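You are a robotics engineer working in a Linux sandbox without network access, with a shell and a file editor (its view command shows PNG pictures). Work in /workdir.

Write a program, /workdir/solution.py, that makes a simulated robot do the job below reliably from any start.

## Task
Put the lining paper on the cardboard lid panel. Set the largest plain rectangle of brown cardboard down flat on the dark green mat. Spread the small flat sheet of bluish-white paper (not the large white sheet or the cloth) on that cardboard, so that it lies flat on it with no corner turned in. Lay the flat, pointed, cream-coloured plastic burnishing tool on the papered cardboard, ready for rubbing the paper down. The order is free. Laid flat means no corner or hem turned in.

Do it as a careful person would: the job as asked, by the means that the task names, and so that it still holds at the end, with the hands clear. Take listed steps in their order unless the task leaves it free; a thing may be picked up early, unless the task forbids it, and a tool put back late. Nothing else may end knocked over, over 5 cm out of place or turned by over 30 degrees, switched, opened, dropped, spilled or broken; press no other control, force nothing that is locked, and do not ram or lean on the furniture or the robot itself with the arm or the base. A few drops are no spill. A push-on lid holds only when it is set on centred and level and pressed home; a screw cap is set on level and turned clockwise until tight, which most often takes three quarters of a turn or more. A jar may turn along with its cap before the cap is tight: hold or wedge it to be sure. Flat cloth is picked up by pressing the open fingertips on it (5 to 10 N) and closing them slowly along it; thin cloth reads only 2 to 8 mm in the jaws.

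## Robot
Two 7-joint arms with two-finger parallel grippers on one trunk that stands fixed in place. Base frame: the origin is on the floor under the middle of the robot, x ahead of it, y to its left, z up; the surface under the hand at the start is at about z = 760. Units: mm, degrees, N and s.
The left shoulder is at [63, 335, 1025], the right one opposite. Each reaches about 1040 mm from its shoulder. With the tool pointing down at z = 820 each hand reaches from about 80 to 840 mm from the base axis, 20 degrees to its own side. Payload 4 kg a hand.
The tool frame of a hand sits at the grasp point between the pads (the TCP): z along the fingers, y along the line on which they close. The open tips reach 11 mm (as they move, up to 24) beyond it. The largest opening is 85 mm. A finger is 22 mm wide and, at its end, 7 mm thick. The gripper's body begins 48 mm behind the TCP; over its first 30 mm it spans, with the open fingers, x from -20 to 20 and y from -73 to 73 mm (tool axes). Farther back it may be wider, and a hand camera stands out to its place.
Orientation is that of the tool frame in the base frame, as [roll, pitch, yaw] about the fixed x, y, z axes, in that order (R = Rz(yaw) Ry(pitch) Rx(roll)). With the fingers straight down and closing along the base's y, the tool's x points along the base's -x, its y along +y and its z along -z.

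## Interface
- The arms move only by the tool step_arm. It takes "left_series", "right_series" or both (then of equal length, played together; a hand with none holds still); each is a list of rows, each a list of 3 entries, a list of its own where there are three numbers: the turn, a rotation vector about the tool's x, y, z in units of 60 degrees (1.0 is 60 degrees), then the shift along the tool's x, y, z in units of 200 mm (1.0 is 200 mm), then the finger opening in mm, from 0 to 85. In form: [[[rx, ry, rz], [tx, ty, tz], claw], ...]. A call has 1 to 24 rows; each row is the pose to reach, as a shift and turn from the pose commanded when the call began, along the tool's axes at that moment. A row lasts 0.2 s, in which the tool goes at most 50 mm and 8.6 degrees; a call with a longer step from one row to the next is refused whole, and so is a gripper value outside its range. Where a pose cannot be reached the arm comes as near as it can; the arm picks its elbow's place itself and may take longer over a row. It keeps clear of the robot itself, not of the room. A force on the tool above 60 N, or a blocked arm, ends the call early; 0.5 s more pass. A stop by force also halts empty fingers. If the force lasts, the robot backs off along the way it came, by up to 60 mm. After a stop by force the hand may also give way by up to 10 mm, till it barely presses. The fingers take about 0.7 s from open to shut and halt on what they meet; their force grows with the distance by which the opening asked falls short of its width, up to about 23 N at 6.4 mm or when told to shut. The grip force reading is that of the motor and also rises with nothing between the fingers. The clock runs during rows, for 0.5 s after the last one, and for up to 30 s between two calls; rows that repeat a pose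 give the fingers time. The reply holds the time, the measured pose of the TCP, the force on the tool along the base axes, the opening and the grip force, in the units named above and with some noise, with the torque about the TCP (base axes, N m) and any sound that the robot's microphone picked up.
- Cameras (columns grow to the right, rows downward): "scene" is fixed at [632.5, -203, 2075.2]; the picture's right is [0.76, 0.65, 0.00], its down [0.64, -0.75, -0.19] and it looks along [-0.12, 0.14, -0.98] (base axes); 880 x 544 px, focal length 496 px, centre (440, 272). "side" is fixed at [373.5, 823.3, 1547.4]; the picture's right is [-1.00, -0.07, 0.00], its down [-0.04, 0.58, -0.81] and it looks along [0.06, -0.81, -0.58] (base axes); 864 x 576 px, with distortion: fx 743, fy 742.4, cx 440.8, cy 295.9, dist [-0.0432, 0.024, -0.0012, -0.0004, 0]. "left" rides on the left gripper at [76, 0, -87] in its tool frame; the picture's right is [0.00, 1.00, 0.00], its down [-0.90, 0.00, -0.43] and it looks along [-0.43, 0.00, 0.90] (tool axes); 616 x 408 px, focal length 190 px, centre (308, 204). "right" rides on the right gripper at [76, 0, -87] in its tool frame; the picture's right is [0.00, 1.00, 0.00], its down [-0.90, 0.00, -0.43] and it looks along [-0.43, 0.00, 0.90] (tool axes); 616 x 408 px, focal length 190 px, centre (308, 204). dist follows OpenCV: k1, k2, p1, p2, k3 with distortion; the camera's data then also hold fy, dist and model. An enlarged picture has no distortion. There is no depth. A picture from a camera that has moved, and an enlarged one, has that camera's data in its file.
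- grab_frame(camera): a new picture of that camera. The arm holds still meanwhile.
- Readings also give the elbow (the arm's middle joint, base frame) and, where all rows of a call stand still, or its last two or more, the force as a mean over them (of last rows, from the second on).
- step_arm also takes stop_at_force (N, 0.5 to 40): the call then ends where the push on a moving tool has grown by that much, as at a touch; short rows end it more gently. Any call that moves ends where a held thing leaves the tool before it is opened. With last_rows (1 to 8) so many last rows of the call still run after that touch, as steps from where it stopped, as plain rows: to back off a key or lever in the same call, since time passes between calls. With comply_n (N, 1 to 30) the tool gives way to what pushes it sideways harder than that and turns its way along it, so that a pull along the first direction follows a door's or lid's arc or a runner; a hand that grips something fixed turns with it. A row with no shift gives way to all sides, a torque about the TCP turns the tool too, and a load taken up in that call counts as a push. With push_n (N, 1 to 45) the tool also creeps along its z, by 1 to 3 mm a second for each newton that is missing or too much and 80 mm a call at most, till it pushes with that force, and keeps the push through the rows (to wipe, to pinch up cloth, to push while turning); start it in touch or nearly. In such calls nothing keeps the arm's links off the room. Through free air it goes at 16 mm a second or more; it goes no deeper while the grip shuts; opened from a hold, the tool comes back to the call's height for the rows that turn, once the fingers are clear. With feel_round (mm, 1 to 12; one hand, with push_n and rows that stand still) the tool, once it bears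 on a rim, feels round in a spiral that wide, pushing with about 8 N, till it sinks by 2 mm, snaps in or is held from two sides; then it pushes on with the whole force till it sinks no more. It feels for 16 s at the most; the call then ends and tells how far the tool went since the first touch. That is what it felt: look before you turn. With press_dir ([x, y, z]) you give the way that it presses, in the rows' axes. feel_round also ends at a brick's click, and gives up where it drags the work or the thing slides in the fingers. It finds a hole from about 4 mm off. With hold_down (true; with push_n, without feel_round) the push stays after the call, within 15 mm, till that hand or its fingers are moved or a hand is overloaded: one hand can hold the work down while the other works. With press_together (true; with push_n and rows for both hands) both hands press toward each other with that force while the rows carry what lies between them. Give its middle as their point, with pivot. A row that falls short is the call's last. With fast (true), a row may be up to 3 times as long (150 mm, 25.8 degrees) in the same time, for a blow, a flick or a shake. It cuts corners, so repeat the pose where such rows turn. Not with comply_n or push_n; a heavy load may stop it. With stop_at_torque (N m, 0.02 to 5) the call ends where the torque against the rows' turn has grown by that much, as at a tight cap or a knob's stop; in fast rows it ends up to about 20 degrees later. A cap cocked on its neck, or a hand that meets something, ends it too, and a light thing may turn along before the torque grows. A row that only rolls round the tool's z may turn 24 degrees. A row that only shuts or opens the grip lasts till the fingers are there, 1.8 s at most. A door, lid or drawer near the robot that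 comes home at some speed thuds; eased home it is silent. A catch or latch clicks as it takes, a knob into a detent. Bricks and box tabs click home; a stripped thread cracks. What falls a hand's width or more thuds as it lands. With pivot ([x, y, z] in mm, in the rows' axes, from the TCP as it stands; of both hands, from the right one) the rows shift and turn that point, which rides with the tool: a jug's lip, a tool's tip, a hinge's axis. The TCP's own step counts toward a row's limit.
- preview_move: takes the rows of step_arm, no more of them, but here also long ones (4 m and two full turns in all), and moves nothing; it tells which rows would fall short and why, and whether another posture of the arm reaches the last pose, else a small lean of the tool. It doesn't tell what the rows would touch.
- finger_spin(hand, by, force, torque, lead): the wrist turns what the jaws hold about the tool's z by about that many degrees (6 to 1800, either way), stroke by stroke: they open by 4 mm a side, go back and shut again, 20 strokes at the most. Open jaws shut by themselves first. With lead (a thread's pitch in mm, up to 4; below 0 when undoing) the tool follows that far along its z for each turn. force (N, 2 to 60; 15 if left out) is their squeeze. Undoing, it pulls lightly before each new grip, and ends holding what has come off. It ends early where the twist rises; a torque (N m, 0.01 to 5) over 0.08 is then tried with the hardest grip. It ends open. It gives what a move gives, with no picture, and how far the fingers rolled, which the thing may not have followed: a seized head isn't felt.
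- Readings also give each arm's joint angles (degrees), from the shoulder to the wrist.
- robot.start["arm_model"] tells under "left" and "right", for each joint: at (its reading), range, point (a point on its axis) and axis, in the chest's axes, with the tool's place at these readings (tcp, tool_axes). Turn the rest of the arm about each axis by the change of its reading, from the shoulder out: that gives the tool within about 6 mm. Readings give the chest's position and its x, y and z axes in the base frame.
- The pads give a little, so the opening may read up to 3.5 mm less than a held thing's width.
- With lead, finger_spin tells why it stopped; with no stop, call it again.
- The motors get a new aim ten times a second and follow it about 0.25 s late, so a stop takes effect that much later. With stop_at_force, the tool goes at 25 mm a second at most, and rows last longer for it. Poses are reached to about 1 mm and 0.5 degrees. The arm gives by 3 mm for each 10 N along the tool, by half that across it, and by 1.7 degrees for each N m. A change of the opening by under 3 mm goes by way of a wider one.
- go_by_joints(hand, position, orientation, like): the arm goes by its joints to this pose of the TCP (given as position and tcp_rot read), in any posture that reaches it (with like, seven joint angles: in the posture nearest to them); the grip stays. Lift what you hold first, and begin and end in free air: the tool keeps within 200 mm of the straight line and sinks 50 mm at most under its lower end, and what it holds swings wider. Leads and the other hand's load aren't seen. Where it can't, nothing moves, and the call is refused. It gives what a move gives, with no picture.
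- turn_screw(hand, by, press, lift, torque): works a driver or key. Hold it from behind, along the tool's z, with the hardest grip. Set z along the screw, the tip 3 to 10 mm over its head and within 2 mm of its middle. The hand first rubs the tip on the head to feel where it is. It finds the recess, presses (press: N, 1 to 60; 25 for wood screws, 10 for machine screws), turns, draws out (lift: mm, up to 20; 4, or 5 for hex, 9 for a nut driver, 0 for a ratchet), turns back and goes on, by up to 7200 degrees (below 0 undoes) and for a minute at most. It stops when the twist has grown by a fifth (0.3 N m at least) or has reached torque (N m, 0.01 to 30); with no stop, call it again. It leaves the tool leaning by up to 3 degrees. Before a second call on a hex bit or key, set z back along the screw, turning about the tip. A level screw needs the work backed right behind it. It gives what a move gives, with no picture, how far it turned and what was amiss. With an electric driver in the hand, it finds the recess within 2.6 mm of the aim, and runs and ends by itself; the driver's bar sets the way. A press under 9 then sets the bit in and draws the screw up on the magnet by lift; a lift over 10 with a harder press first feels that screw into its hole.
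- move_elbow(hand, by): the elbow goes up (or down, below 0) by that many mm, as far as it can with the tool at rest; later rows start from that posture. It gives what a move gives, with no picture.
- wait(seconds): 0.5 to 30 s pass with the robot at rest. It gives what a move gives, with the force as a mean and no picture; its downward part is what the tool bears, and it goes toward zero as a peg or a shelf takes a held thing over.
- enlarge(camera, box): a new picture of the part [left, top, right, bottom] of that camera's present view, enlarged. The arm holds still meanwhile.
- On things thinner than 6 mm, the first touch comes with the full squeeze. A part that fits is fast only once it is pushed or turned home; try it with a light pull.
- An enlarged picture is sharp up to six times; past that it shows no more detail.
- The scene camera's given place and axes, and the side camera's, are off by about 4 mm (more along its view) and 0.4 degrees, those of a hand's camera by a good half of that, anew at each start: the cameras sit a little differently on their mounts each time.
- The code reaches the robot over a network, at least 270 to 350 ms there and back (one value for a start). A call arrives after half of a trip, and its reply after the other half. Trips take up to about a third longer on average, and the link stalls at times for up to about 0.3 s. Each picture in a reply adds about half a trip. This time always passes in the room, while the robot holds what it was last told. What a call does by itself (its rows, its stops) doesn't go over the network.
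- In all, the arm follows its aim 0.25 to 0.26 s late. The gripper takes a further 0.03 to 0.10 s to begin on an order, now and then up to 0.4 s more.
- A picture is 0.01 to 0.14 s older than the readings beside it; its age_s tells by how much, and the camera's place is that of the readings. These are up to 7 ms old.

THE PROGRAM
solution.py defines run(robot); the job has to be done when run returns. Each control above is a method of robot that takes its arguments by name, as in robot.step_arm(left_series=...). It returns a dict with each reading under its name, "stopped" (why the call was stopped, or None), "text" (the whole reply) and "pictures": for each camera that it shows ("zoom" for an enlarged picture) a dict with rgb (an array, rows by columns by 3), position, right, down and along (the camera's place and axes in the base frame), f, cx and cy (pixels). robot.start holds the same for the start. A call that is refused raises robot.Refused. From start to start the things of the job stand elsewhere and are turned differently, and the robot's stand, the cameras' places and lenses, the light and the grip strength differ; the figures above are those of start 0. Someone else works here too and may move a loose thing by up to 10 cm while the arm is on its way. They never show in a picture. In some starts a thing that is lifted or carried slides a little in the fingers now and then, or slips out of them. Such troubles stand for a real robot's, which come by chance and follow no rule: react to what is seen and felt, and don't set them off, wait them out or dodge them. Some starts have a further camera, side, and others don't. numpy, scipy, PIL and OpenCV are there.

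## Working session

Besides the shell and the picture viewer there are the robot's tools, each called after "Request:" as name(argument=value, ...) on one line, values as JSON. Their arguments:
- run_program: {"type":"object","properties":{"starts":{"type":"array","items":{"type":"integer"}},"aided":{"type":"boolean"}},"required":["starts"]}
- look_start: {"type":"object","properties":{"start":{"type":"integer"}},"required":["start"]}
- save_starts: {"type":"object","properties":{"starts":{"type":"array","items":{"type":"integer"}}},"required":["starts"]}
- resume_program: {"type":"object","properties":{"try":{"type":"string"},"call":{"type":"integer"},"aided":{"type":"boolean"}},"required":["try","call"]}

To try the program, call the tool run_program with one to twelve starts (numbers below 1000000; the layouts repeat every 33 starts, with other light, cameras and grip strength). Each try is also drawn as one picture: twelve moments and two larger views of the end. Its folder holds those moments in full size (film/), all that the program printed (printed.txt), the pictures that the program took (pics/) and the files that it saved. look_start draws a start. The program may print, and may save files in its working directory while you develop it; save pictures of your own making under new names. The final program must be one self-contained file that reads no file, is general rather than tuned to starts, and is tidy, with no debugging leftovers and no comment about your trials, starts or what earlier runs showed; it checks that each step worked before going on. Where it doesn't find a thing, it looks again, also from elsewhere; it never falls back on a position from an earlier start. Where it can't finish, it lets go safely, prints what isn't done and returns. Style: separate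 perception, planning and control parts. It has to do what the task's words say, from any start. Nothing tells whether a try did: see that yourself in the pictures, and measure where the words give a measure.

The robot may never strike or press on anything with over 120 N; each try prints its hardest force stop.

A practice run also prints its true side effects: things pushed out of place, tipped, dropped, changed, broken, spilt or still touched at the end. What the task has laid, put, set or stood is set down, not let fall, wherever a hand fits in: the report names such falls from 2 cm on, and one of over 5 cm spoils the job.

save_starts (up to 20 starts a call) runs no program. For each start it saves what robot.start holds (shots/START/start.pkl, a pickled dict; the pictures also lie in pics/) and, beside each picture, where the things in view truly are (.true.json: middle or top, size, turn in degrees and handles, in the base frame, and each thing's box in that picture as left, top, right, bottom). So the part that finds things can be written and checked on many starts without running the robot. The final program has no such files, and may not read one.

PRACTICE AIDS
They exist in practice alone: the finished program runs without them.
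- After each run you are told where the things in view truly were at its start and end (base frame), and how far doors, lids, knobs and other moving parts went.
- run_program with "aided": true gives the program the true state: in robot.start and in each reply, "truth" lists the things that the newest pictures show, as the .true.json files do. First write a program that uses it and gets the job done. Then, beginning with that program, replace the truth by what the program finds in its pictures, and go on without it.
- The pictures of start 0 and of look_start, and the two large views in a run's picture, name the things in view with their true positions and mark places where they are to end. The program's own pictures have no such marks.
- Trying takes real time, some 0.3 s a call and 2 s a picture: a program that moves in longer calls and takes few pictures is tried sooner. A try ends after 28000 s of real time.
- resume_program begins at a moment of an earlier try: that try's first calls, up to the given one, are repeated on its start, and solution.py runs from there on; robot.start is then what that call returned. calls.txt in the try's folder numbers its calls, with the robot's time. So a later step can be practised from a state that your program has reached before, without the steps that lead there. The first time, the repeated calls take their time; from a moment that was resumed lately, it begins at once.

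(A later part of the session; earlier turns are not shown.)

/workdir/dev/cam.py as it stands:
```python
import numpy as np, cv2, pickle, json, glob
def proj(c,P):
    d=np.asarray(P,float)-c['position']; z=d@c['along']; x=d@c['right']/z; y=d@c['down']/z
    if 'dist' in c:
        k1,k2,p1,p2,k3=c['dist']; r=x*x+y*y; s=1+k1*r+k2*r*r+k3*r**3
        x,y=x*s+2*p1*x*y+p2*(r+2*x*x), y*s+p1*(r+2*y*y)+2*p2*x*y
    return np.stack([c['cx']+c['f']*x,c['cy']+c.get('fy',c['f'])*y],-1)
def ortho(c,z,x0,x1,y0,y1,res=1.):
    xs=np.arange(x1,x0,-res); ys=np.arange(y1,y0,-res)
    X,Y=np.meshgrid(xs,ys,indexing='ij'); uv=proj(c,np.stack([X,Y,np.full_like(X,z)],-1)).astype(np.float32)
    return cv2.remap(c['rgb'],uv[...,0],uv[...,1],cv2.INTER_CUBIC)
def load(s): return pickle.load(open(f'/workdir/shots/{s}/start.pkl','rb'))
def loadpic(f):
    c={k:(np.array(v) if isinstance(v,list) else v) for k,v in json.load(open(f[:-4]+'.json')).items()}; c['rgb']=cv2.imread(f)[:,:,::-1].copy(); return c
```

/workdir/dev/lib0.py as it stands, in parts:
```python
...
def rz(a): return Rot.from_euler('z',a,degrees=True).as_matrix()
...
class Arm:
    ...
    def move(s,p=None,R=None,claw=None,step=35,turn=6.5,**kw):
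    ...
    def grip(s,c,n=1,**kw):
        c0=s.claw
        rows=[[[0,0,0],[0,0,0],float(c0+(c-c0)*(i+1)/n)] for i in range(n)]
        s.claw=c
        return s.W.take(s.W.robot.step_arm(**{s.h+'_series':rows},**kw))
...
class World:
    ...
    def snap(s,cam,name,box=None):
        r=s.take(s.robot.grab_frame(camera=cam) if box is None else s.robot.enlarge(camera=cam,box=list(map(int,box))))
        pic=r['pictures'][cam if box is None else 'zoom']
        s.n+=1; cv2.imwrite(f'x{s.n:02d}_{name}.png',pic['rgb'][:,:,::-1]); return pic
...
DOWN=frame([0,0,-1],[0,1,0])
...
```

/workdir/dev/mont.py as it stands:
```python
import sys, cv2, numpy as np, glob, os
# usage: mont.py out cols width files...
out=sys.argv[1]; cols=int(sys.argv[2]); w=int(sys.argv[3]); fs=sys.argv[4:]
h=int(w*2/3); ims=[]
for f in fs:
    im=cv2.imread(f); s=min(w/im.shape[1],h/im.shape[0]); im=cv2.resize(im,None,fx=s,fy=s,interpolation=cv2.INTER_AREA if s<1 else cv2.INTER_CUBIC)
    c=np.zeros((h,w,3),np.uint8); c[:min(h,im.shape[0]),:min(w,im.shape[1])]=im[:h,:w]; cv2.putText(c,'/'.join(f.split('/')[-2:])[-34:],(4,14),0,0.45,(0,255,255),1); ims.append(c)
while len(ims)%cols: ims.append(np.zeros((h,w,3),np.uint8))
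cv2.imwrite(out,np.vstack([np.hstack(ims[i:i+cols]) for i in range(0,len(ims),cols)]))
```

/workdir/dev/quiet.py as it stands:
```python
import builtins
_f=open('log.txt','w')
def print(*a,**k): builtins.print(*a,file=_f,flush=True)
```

```bash
cd /workdir; cat > dev/chk.py <<'E'
import re,glob,ast,sys
for d in sorted(glob.glob(sys.argv[1])):
    import os
    f=d+'/log.txt' if os.path.exists(d+'/log.txt') else d+'/printed.txt'
    L=open(f).read().splitlines(); out={}
    ws=[]
    for l in L:
        if 'TRUE' in l:
            t=ast.literal_eval(l.split('TRUE')[1].strip())
            if not t: continue
            out.setdefault(t['name'],[]).append(tuple(int(v) for v in t['centre'])+((int(t['yaw']),t['tilt']) if 'yaw' in t else ()))
        m=re.match(r'(\w+): t=\S+ p=\[(.*?)\].* w=(\S+)',l)
        if m and m[1] in('shut','lift','over','lifted','laid','bshut','bover'): ws.append(m[1]+'='+m[3])
    print(d,' '.join(ws))
    for k,v in out.items():
        u=[v[0]]+[b for a,b in zip(v,v[1:]) if a!=b]
        print('   ',k[:5],' '.join(','.join(map(str,x)) for x in u))
E
python3 dev/chk.py 'runs/010_*'
```

```text
runs/010_start10 shut=3.8 lift=3.8 over=3.8 shut=1.3 lifted=1.3 over=1.3 laid=1.3 bshut=23.1 bover=23.1
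    lid p 469,130,909,0,9 737,-203,982,-90,0 745,-207,767,-91,0
    linin 460,-200,760 220,258,759 220,261,759 210,246,845 796,-244,911 753,-206,789 752,-207,774 752,-207,769 751,-207,769
    burni 309,-258,764,120,0 309,-259,934,119,0 752,-209,845,45,0 752,-207,773,45,0
runs/010_start11 shut=4.0 lift=4.0 over=4.0 shut=1.4 lifted=1.4 over=1.4 laid=1.4 bshut=23.4 bover=23.4
    lid p 469,280,909,0,9 735,-53,982,-90,0 745,-57,767,-91,0
    linin 460,-50,760 222,256,759 222,258,759 213,244,845 798,-93,908 753,-59,789 752,-59,774 752,-60,769
    burni 383,-192,764,-83,0 382,-193,935,-83,0 750,-59,843,46,0 753,-59,773,45,0
runs/010_start12 shut=3.7 lift=3.7 over=3.7 shut=0.9 lifted=0.9 over=0.9 laid=0.9 bshut=23.1 bover=23.1
    lid p 519,230,909,0,9 789,-103,982,-90,0 795,-107,767,-91,0 795,-108,767,-91,0
    linin 510,-100,760 272,257,759 272,259,759 262,244,841 846,-141,905 803,-112,789 802,-112,774 802,-112,769 801,-113,769
    burni 284,-255,764,-74,0 284,-254,934,-74,0 804,-107,840,45,0 805,-109,773,45,0
runs/010_start13 shut=3.6 lift=3.6 over=3.6 shut=1.5 lifted=1.5 over=1.5 laid=1.5 bshut=23.1 bover=23.1
    lid p 519,280,909,0,9 786,-53,983,-90,0 795,-57,767,-91,0
    linin 510,-50,760 271,257,759 271,260,759 263,247,842 848,-92,904 804,-60,788 805,-60,773 805,-61,769 806,-61,769
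    burni 444,-508,764,98,0 445,-509,936,98,0 803,-59,842,-135,0 804,-63,773,-135,0
runs/010_start14 shut=3.7 lift=3.7 over=3.7 shut=1.5 lifted=1.5 over=1.5 laid=1.5 bshut=23.6 bover=23.6
    lid p 469,280,909,0,9 735,-54,983,-90,0 743,-56,767,-91,0
    linin 460,-50,760 222,258,759 223,261,759 214,244,846 795,-96,911 751,-60,789 750,-60,773 749,-61,769 750,-59,769
    burni 326,-201,764,67,0 324,-201,934,67,0 749,-61,842,-135,0 750,-62,773,-135,0
runs/010_start15 shut=3.4 lift=3.4 over=3.4 shut=1.2 lifted=1.2 over=1.2 laid=1.2 bshut=23.1 bover=23.1
    lid p 519,180,909,0,9 789,-150,980,-89,0 795,-159,767,-91,0
    linin 510,-150,760 271,258,759 271,261,759 262,246,845 845,-198,910 804,-160,789 804,-161,773 804,-161,769
    burni 355,-337,764,-96,0 356,-336,933,-96,0 804,-163,845,45,1 805,-159,773,45,0
runs/010_start16 shut=3.4 lift=3.4 over=3.4 shut=1.0 lifted=1.0 over=1.1 laid=1.1 bshut=23.3 bover=23.3
    lid p 519,230,909,0,9 787,-105,981,-90,0 795,-106,767,-91,0 795,-107,767,-91,0
    linin 510,-100,760 272,257,759 272,259,759 264,245,844 846,-145,909 803,-107,788 803,-109,775 803,-109,769 801,-111,769
    burni 466,-374,764,77,0 467,-372,935,77,0 802,-109,844,-135,0 802,-108,773,-135,0
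runs/010_start17 shut=3.4 lift=3.4 over=3.4 shut=1.0 lifted=1.0 over=1.0 laid=1.0 bshut=23.4 bover=23.0
    lid p 519,230,909,0,9 787,-105,983,-90,0 795,-105,767,-91,0
    linin 510,-100,760 272,257,759 272,259,759 262,243,843 846,-141,910 804,-107,788 803,-107,774 803,-107,769 802,-104,769
    burni 317,-312,764,-35,0 317,-310,935,-35,0 798,-113,838,-135,2 795,-113,773,-135,0
runs/010_start5 shut=3.6 lift=3.6 over=3.6 shut=1.8 lifted=1.8 over=1.8 laid=1.8 bshut=23.3 bover=23.3
    lid p 519,230,909,0,9 786,-103,982,-90,0 793,-107,767,-91,0
    linin 510,-100,760 271,258,759 271,260,759 262,247,845 845,-142,911 800,-109,789 801,-110,774 801,-110,769
    burni 326,-267,764,-142,0 326,-269,935,-142,0 800,-110,844,45,0 803,-109,773,45,0
runs/010_start6 shut=3.5 lift=3.5 over=3.5 shut=1.8 lifted=1.8 over=1.8 laid=1.8 bshut=23.7 bover=23.0
    lid p 469,280,909,0,9 732,-53,981,-90,0 737,-57,767,-90,0
    linin 460,-50,760 222,261,759 222,264,759 212,248,845 789,-93,914 742,-59,789 746,-61,774 745,-62,769
    burni 361,-246,764,-58,0 361,-247,933,-58,0 743,-60,844,-135,2 745,-63,773,-135,0
runs/010_start7 shut=3.8 lift=3.8 over=3.8 shut=1.1 lifted=1.1 over=1.1 laid=1.1 bshut=23.1 bover=23.1
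    lid p 469,280,909,0,9 737,-52,981,-90,0 742,-58,767,-91,0
    linin 460,-50,760 222,258,759 222,260,759 212,245,844 794,-95,910 748,-60,789 748,-60,774 747,-61,769
    burni 409,-198,764,-76,0 410,-198,934,-76,0 746,-60,844,45,0 748,-61,773,45,0
runs/010_start8 shut=3.6 lift=3.6 over=3.6 shut=1.3 lifted=1.3 over=1.3 laid=1.3 bshut=23.4 bover=23.4
    lid p 469,180,909,0,9 738,-155,981,-90,0 744,-155,767,-91,0
    linin 460,-150,760 221,259,759 221,260,759 213,245,844 796,-192,912 750,-157,788 751,-158,774 750,-159,769
    burni 292,-212,764,150,0 292,-212,935,150,0 750,-157,844,45,0 750,-159,773,45,0
```

```bash
cd /workdir; python3 dev/mont.py dev/m.png 4 480 $(for s in 5 6 7 8 10 11 12 13 14 15 16 17; do echo runs/010_start$s/pics/000_right.png; done); python3 dev/mont.py dev/m0.png 4 480 $(for s in 5 6 7 8 10 11 12 13 14 15 16 17; do echo runs/010_start$s/pics/000_scene.png; done)
```

```text
(no output)
```

View /workdir/dev/m.png

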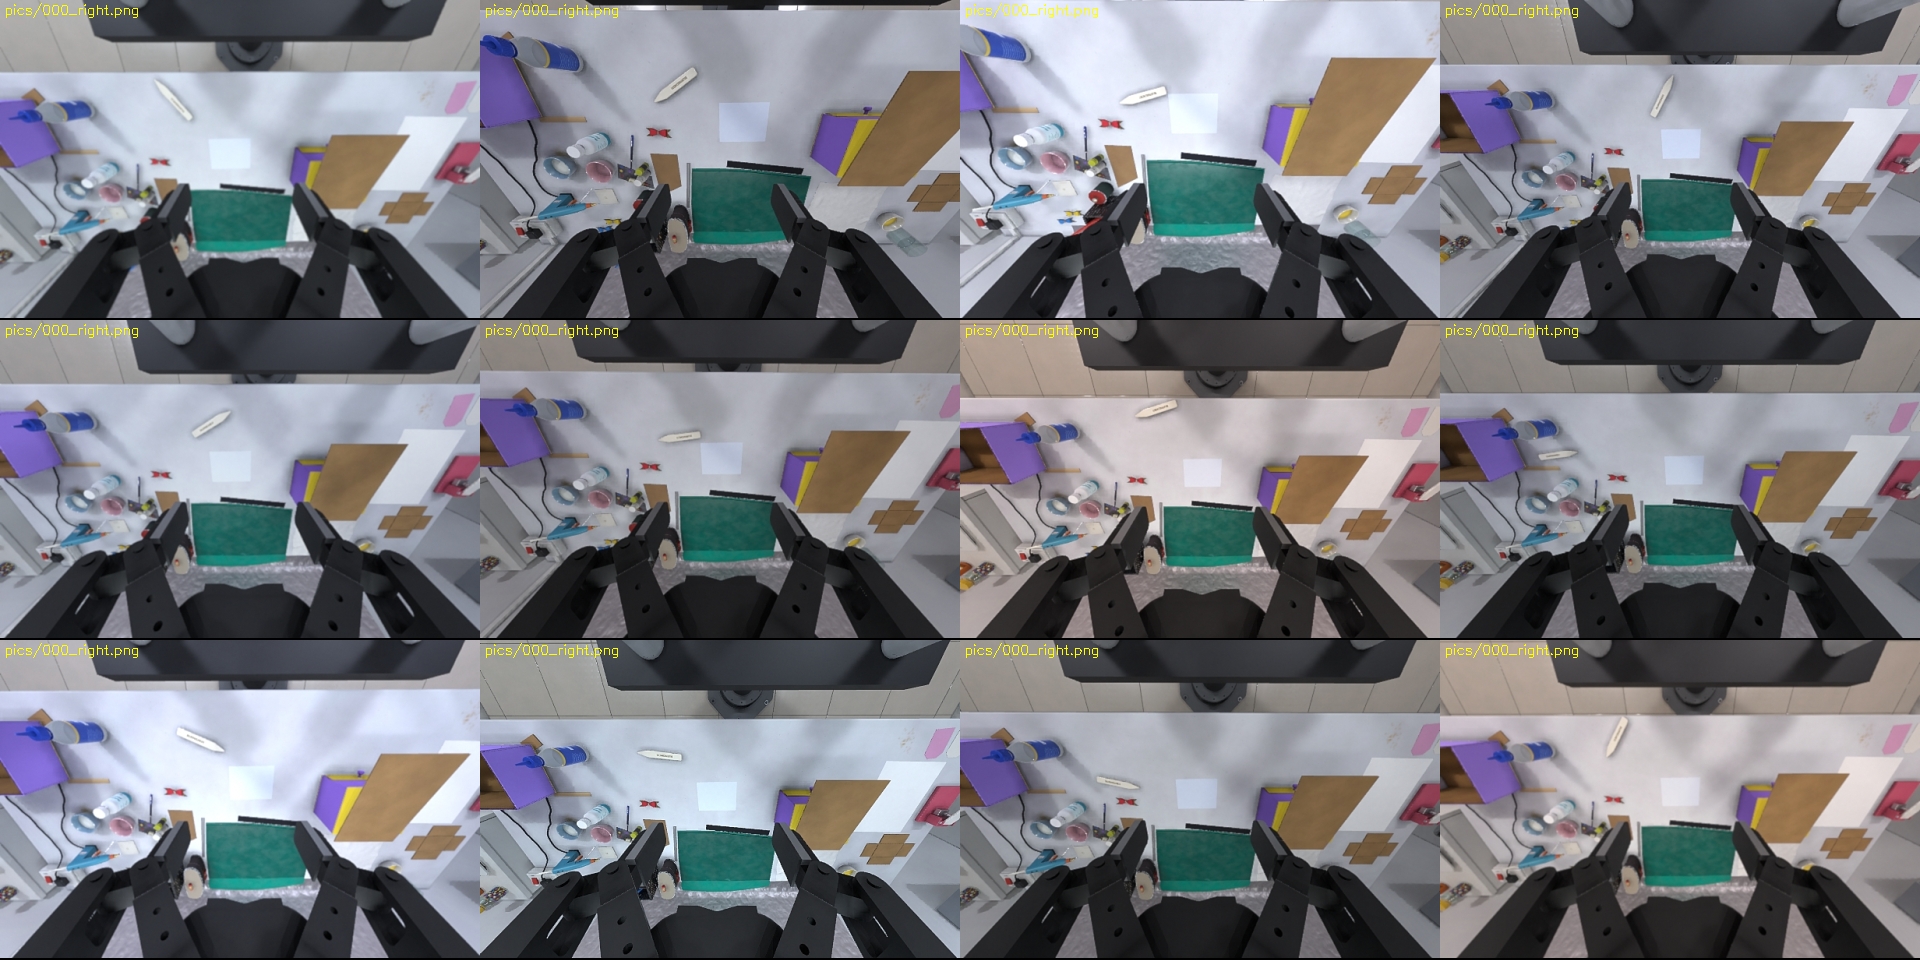

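View /workdir/dev/m0.png

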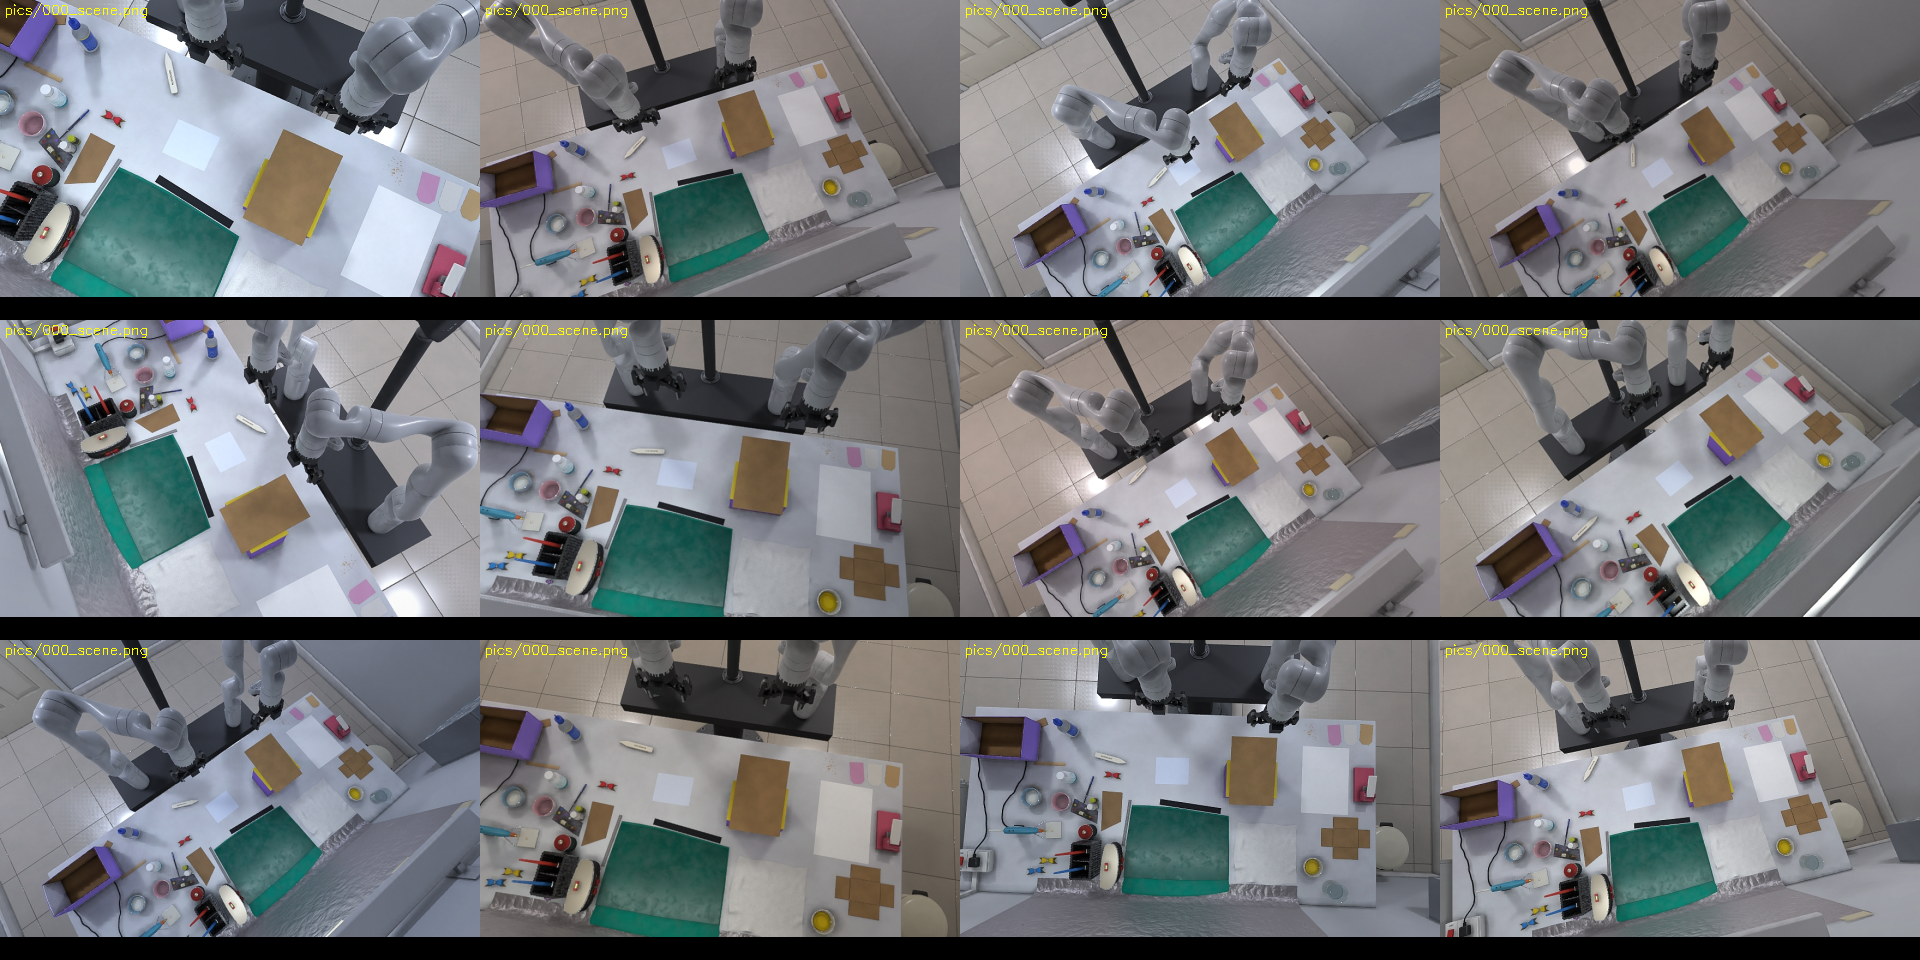

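```bash
cd /workdir; cat > dev/col.py <<'E'
import sys; sys.path.insert(0,'dev')
from cam import *
np.set_printoptions(precision=2,suppress=True,linewidth=170)
def truth(s):
    T={}
    for f in glob.glob(f'shots/{s}/pics/*.true.json'):
        for t in json.load(open(f))['things']:
            if 'top' not in t: T[t['name']]=t
    return T
def feat(rgb):
    l=np.log(np.asarray(rgb,float)+4); return np.stack([l.mean(-1),l[...,2]-l[...,0],l[...,1]-(l[...,0]+l[...,2])/2],-1)
def samp(c,P):
    uv=np.round(proj(c,P)).astype(int); H,W=c['rgb'].shape[:2]; ok=(uv[:,0]>=0)&(uv[:,0]<W)&(uv[:,1]>=0)&(uv[:,1]<H)
    return np.median(c['rgb'][uv[ok,1],uv[ok,0]],0) if ok.any() else np.full(3,np.nan)
if __name__=='__main__':
  rng=np.random.default_rng(0)
  for cam in('right','scene'):
    rows={}
    for s in range(33):
        c=load(s)['pictures'][cam]; T=truth(s); r=rng.uniform(-1,1,(300,2))
        pc=np.array(T['lining paper']['centre']); b=T['burnisher']; a=np.radians(b['yaw']); u=np.array([np.cos(a),np.sin(a),0]); v=np.array([-u[1],u[0],0])
        ang=rng.uniform(0,6.28,300)
        tab=samp(c,pc+np.c_[105*np.cos(ang),110*np.sin(ang),0*ang])
        d=dict(paper=samp(c,pc+np.c_[r*[45,60],np.zeros(300)]),
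         burn=samp(c,np.array(b['centre'])+[0,0,5]+r[:,:1]*50*u+r[:,1:]*8*v),
         panel=samp(c,np.array(T['lid panel']['centre'])+np.c_[r*[80,60],np.zeros(300)]),
         mat=samp(c,np.array(T['craft mat']['centre'])+np.c_[r*[100,120],np.zeros(300)]),
         pad=samp(c,np.array(T['craft mat']['centre'])+[185,0,3]+np.c_[r*[10,120],np.zeros(300)]),
         sheet=samp(c,pc+[16,675,0]+np.c_[r*[60,50],np.zeros(300)]),
         floor=samp(c,pc+[-285,-250,0]+np.c_[r*[10,50],np.zeros(300)]),
         shade=samp(c,pc+[-180,200,0]+np.c_[r*[40,50],np.zeros(300)]))
        rows.setdefault('table',[]).append(feat(tab))
        for k,x in d.items(): rows.setdefault(k,[]).append(feat(x)-feat(tab))
        if cam=='right' and tab.max()>205: print(s,tab,d['paper'],d['burn'])
    for k,v in rows.items(): print(cam,k,*[np.nanpercentile(np.array(v)[:,i],[0,10,50,90,100]) for i in range(3)])
E
python3 dev/col.py
```

```text
3 [224. 221. 226.] [239. 241. 252.] [245. 235. 222.]
5 [211. 221. 235.] [227. 243. 255.] [230. 235. 233.]
7 [229. 233. 249.] [235.  246.5 255. ] [255.  254.5 251.5]
8 [193. 197. 212.] [207. 219. 246.] [202.5 202.  197.5]
10 [203. 211. 225.] [214.5 227.  242. ] [215.5 218.  216. ]
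12 [216.  207.5 211. ] [228. 226. 237.] [234. 218. 202.]
14 [228. 238. 254.] [232. 250. 255.] [253. 255. 255.]
15 [204. 218. 236.] [218. 242. 255.] [222. 230. 225.]
17 [209. 203. 205.] [227. 225. 232.] [237. 223. 207.]
19 [205. 204. 211.] [212.5 220.  239. ] [242. 235. 221.]
20 [204.  204.5 210. ] [219. 227. 240.] [227. 223. 210.]
22 [207.5 217.  234. ] [226. 241. 255.] [216. 219. 219.]
23 [215.  216.5 224. ] [232.  241.5 255. ] [240. 238. 226.]
24 [198. 199. 208.] [215. 224. 245.] [213. 207. 198.]
27 [178.  197.5 224. ] [182. 208. 251.] [207. 221. 229.]
28 [221. 222. 238.] [237. 244. 255.] [250. 244. 241.]
30 [188. 203. 227.] [204. 225. 252.] [212. 222. 228.]
32 [196. 205. 217.] [211. 229. 251.] [167.  169.5 165. ]
right table [5.19 5.21 5.32 5.43 5.5 ] [-0.02  0.03  0.07  0.13  0.23] [-0.04 -0.03 -0.02 -0.01  0.  ]
right paper [0.02 0.06 0.09 0.12 0.15] [-0.01  0.    0.07  0.09  0.1 ] [-0.02 -0.01 -0.    0.02  0.04]
right burn [-0.2   0.    0.06  0.09  0.12] [-0.13 -0.13 -0.12 -0.1  -0.09] [0.01 0.02 0.03 0.03 0.04]
right panel [-0.77 -0.71 -0.64 -0.59 -0.58] [-0.66 -0.66 -0.65 -0.63 -0.61] [0.06 0.07 0.08 0.09 0.1 ]
right mat [-1.16 -1.12 -1.08 -1.04 -0.99] [0.72 0.74 0.79 0.82 0.85] [0.49 0.51 0.53 0.55 0.56]
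right pad [-1.04 -1.01 -0.96 -0.91 -0.89] [1.27 1.28 1.32 1.35 1.38] [0.79 0.81 0.84 0.85 0.87]
right sheet [-0.63  0.    0.06  0.1   0.12] [-0.64 -0.04 -0.03 -0.02 -0.01] [0.   0.   0.01 0.01 0.08]
right floor [-1.75 -1.41 -0.38 -0.24  0.03] [-0.16 -0.14 -0.1   0.01  0.04] [-0.03 -0.02  0.01  0.02  0.02]
right shade [-0.17 -0.15 -0.08 -0.04 -0.01] [-0.01 -0.01  0.    0.01  0.03] [-0.02 -0.01 -0.   -0.    0.  ]
scene table [5.09 5.14 5.21 5.33 5.4 ] [-0.02  0.02  0.09  0.17  0.29] [-0.03 -0.03 -0.02 -0.    0.  ]
scene paper [0.04 0.05 0.11 0.14 0.15] [0.01 0.07 0.09 0.1  0.1 ] [-0.02 -0.02 -0.01  0.    0.03]
scene burn [-0.35 -0.07  0.05  0.09  0.13] [-0.13 -0.13 -0.12 -0.06  0.  ] [-0.    0.01  0.03  0.03  0.04]
scene panel [-0.78 -0.7  -0.64 -0.59 -0.58] [-0.66 -0.65 -0.64 -0.63 -0.62] [0.07 0.07 0.08 0.09 0.09]
scene mat [-1.07 -0.99 -0.9  -0.69 -0.63] [0.25 0.3  0.44 0.64 0.69] [0.24 0.26 0.34 0.45 0.49]
scene pad [-1.23 -1.03 -0.99 -0.92 -0.89] [1.22 1.31 1.36 1.41 1.86] [0.79 0.82 0.85 0.88 1.11]
scene sheet [-0.06  0.03  0.07  0.1   0.15] [-0.04 -0.03 -0.03 -0.02 -0.01] [-0.    0.    0.01  0.01  0.01]
scene floor [-1.95 -1.8  -0.92  0.06  0.17] [-0.15 -0.12 -0.01  0.04  0.05] [-0.02 -0.02  0.    0.01  0.02]
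scene shade [-0.19 -0.15 -0.07 -0.03  0.  ] [-0.01 -0.01 -0.    0.01  0.01] [-0.01 -0.01 -0.    0.    0.  ]
```

```bash
cd /workdir; d=runs/010_start14; python3 dev/mont.py dev/m.png 4 480 $d/x01* $d/x02* $d/x03* $d/x04* $d/x06* $d/x07* $d/x09* $d/x10* $d/x11* $d/x12* $d/x13* $d/x14* $d/x18* $d/x21* $d/x23* $d/x25*
```

```text
(no output)
```

View /workdir/dev/m.png

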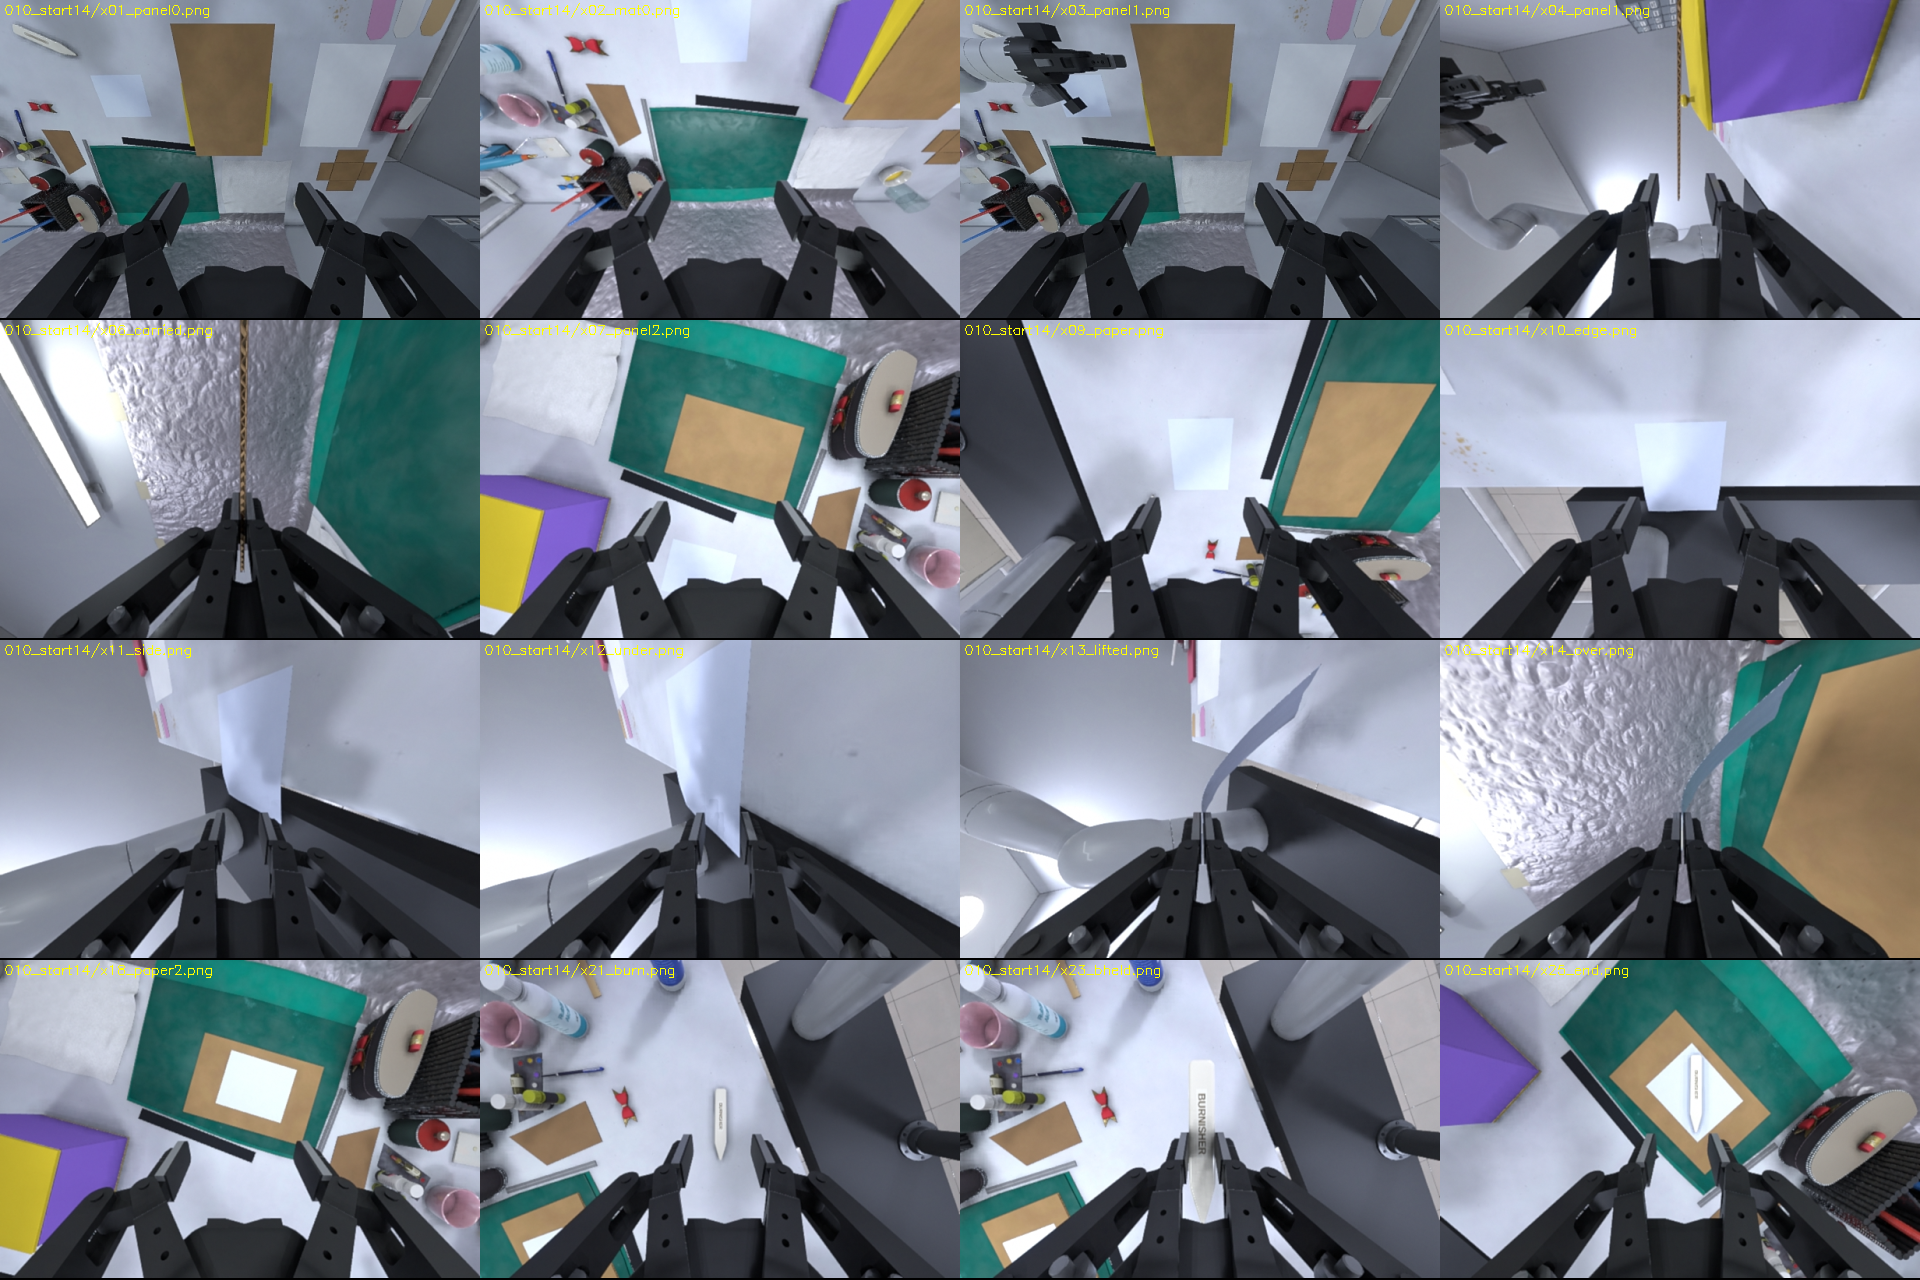

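```bash
cd /workdir; cat > dev/e8.py <<'E'
def run(robot):
    W=World(robot); A=W.Rr
    pc=np.array(W.truth['lining paper']['centre']); b=np.array(W.truth['burnisher']['centre'])
    def zoom(cam,name,P,half):
        c=W.snap(cam,name+'full'); d=np.array(P)-c['position']; z=d@c['along']
        u=c['cx']+c['f']*(d@c['right'])/z; v=c['cy']+c['f']*(d@c['down'])/z; h=c['f']*half/z
        H,Wd=c['rgb'].shape[:2]; box=[max(0,u-h*1.5),max(0,v-h),min(Wd,u+h*1.5),min(H,v+h)]
        p=W.snap(cam,name,box); print(name,box,p['rgb'].shape,{k:v for k,v in p.items() if k!='rgb'},W.last['t'])
    zoom('right','paper',pc,130); zoom('right','burn',b,110); zoom('scene','paper',pc,130)
    A.move(pc+[0,15,200],rz(-90)@DOWN,70,step=45,turn=8)
    zoom('right','paper',pc,110)
    print(W.last['text'])
    A.grip(0); print(W.last['text']); print(robot.wait(seconds=0.5)['text']); W.snap('right','shut')
    r=robot.preview_move(right_series=[[[0,0,0],[-1,0,0],40]]); print(r)
    r=robot.preview_move(right_series=[[[0,0,0],[-1,0,0],40],[[0,0,0],[0,5,0],40]]); print(r)
E
cat dev/quiet.py dev/lib0.py dev/kinc.py dev/e8.py > solution.py
```

```text
(no output)
```

Request:
run_program(starts=[14], aided=true)

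```text
start 14: the program ran to its end; ended at 13 s after 14 calls; force stops 0; side effects: none; picture: runs/011_start14/film.png
truly, at the start (base frame, mm): lid panel middle [469.0, 280.0, 909.0], turned 0.0 degrees; craft mat middle [779.0, -13.0, 764.0], turned -90.0 degrees; lining paper middle [460.0, -50.0, 760.0]; lid panel top [469.0, 280.0, 911.0], turned 0.0 degrees; burnisher middle [326.0, -201.0, 764.0], turned 67.0 degrees; keepsake box lid middle [497.0, 280.0, 888.0], turned to -0.0 degrees (shut 0.0, open 110.0); keepsake box middle [501.0, 280.0, 822.0], turned -90.0 degrees; keepsake box drawer middle [483.0, 280.0, 782.0], slid to -0.0 (shut 0.0, open 95.0)
truly, at the end (base frame, mm): lid panel middle [469.0, 280.0, 909.0], turned 0.0 degrees; craft mat middle [779.0, -13.0, 764.0], turned -90.0 degrees; lining paper middle [460.0, -50.0, 760.0]; lid panel top [469.0, 280.0, 911.0], turned 0.0 degrees; burnisher middle [326.0, -201.0, 764.0], turned 67.0 degrees; foam strip middle [614.0, 37.0, 761.0], turned 84.0 degrees; keepsake box lid middle [497.0, 280.0, 888.0], turned to -0.0 degrees (shut 0.0, open 110.0); bow middle [489.0, -312.0, 765.0], turned -95.0 degrees; keepsake box middle [501.0, 280.0, 822.0], turned -90.0 degrees; straightedge middle [696.0, -239.0, 761.0], turned 174.0 degrees; cardboard offcut middle [649.0, -309.0, 761.0], turned -90.0 degrees; lime paint cap middle [604.0, -377.0, 806.0], turned 140.0 degrees; desk pad middle [807.0, -12.0, 768.0], turned -90.0 degrees; white paint cap middle [632.0, -379.0, 824.0], turned 130.0 degrees; paint bottle middle [604.0, -377.0, 784.0], turned 140.0 degrees; paint bottle middle [632.0, -379.0, 793.0], turned 130.0 degrees
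truly, parts that move: keepsake box lid turns from 0 (shut) to 110 (open) degrees: -0 at the start, -0 to -0 on the way, -0 at the end; keepsake box drawer slides from 0 (shut) to 95 (open) mm: -0 at the start, -0 to -0 on the way, -0 at the end
```

```bash
cd /workdir; d=runs/011_start14; cat $d/log.txt | cut -c1-900; python3 dev/mont.py dev/m.png 4 400 $d/x0[1-8]*
```

```text
paper [np.float64(247.82688389128458), np.float64(135.08304455346513), np.float64(395.55656196889464), np.float64(233.5694966052052)] (408, 616, 3) {'position': array([ 290. ,  -86.3, 1235.6]), 'right': array([-0.,  1., -0.]), 'down': array([0.9, 0. , 0.4]), 'along': array([ 0.4, -0. , -0.9]), 'f': 791.9, 'cx': 253.9, 'cy': 287.2, 'age_s': 0.07} 0.0
burn [np.float64(187.3576113447083), np.float64(82.65595680715317), np.float64(329.7808456432549), np.float64(177.6047796728509)] (408, 616, 3) {'position': array([ 290. ,  -86.3, 1235.6]), 'right': array([-0.,  1., -0.]), 'down': array([0.9, 0. , 0.4]), 'along': array([ 0.4, -0. , -0.9]), 'f': 817.2, 'cx': 522.7, 'cy': 524.0, 'age_s': 0.069} 0.0
paper [np.float64(344.01545493530557), np.float64(263.06041549072376), np.float64(475.3364306796743), np.float64(350.60773265363633)] (544, 880, 3) {'position': array([ 718.8, -133.5, 1965.3]), 'right': array([0.6, 0.8, 0. ]), 'down': array([ 0.8, -0.6, -0.3]), 'along': array([-0.2,  0.2, -1. ]), 'f': 2585.6, 'cx': 630.7, 'cy': 56.3, 'age_s': 0.083} 0.0
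paper [np.float64(202.93945454125537), np.float64(108.23682059512032), np.float64(411.9282315986611), np.float64(247.56267196672417)] (408, 616, 3) {'position': array([ 460.2,   40.8, 1049.5]), 'right': array([ 1., -0.,  0.]), 'down': array([-0. , -0.9,  0.4]), 'along': array([ 0. , -0.4, -0.9]), 'f': 558.5, 'cx': 312.4, 'cy': 281.8, 'age_s': 0.069} 7.1
2.93 times; it has an f, cx and cy of its own
t: 9.8
left_position: [369.0, 274.6, 1161.6]
left_tcp_rot: [-180.0, 0.0, -180.0]
left_wrist_force: [0.5, 0.3, -0.5]
left_mean force: [-0.13, 0.1, -0.24]
left_moment: [0.0, 0.02, -0.01]
left_grip_width: 85.2
left_finger_force: 0.0
left_joint angles: [7.7, 0.1, -2.2, 85.2, 0.0, 94.7, 170.1]
left_elbow: [61.5, 333.9, 1445.1]
right_position: [460.9, -34.4, 961.4]
right_tcp_rot: [-179.8, 0.1, 89.8]
right_wrist_force: [-0.2, 0.0, 0.0]
right_mean force: [-0.02, 0.03, 0.07]
right_moment: [-0.01, -0.03, 0.01]
right_grip_width: 0.0
right_finger_force: 19.7
right_joint angles: [40.3, 29.6, 6.6, 82.8, -3.6, 68.0, 56.6]
right_elbow: [226.8, -200.0, 1390.9]
right joints allow a turn about the tool's z of: [280.0, -170.0]
chest position: [0.0, 0.0, 1024.6]
chest axes: [[1.0, 0.0, 0.0], [0.0, 1.0, 0.0], [0.0, 0.0, 1.0]]
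t: 11.2
left_position: [369.0, 274.6, 1161.6]
left_tcp_rot: [-180.0, 0.0, -180.0]
left_wrist_force: [-0.3, 1.1, -0.1]
left_mean force: [0.19, 0.07, -0.05]
left_moment: [0.0, 0.0, -0.01]
left_grip_width: 85.2
left_finger_force: 0.0
left_joint angles: [7.7, 0.1, -2.2, 85.2, 0.0, 94.7, 170.1]
left_elbow: [61.5, 333.9, 1445.1]
right_position: [460.9, -34.4, 961.4]
right_tcp_rot: [-179.8, 0.1, 89.8]
right_wrist_force: [-0.4, 0.0, -0.6]
right_mean force: [-0.02, -0.2, -0.08]
right_moment: [0.0, 0.02, 0.0]
right_grip_width: 0.0
right_finger_force: 19.2
right_joint angles: [40.3, 29.6, 6.6, 82.8, -3.6, 68.0, 56.6]
right_elbow: [226.8, -200.0, 1390.9]
chest position: [0.0, 0.0, 1024.6]
chest axes: [[1.0, 0.0, 0.0], [0.0, 1.0, 0.0], [0.0, 0.0, 1.0]]
{'stopped': None, 'text': 'every row is in reach', 'every row is in reach': '', 'truth': [{'name': 'lid panel', 'centre': [469.0, 280.0, 909.0], 'size': [265.0, 175.0, 4.0], 'yaw': 0.0, 'tilt': 9, 'foot_top_z': [886.0, 933.0]}, {'name': 'craft mat', 'centre': [779.0, -13.0, 764.0], 'size': [447.0, 306.0, 3.0], 'yaw': -90.0, 'tilt': 0, 'foot_top_z': [762.0, 765.0]}, {'name': 'lining paper', 'centre': [460.0, -50.0, 760.0], 'corners': [[520.0, -122.0, 761.0], [518.0, 24.0, 760.0], [400.0, 22.0, 760.0], [402.0, -124.0, 760.0]], 'top_z': 762.0}, {'name': 'lid panel', 'top': [469.0, 280.0, 911.0], 'size': [261.0, 171.0], 'yaw': 0.0}, {'name': 'burnisher', 'centre': [326.0, -201.0, 764.0], 'size': [145.0, 24.0, 9.0], 'yaw': 67.0, 'tilt': 0, 'foot_top_z': [760.0, 769.0]}, {'name': 'foam strip', 'centre': [614.0, 37.0, 761.0], 'size': [270.0, 26.0, 2.0], 'yaw': 84.0, 'tilt': 0, 'foot_top_z': [76
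{'stopped': None, 'text': 'right hand would fall short: row 2 (row 2: joint 4 at its end (1 is at the shoulder); short by 736.0 mm and 0.0 degrees; no clear posture reaches the last pose from here)', 'right hand would fall short': 'row 2 (row 2: joint 4 at its end (1 is at the shoulder); short by 736.0 mm and 0.0 degrees; no clear posture reaches the last pose from here)', 'truth': [{'name': 'lid panel', 'centre': [469.0, 280.0, 909.0], 'size': [265.0, 175.0, 4.0], 'yaw': 0.0, 'tilt': 9, 'foot_top_z': [886.0, 933.0]}, {'name': 'craft mat', 'centre': [779.0, -13.0, 764.0], 'size': [447.0, 306.0, 3.0], 'yaw': -90.0, 'tilt': 0, 'foot_top_z': [762.0, 765.0]}, {'name': 'lining paper', 'centre': [460.0, -50.0, 760.0], 'corners': [[520.0, -122.0, 761.0], [518.0, 24.0, 760.0], [400.0, 22.0, 760.0], [402.0, -124.0, 760.0]], 'top_z': 762.0}, {'name': 'lid panel', 'top': [469.0, 280.0, 911.0], 'siz
```

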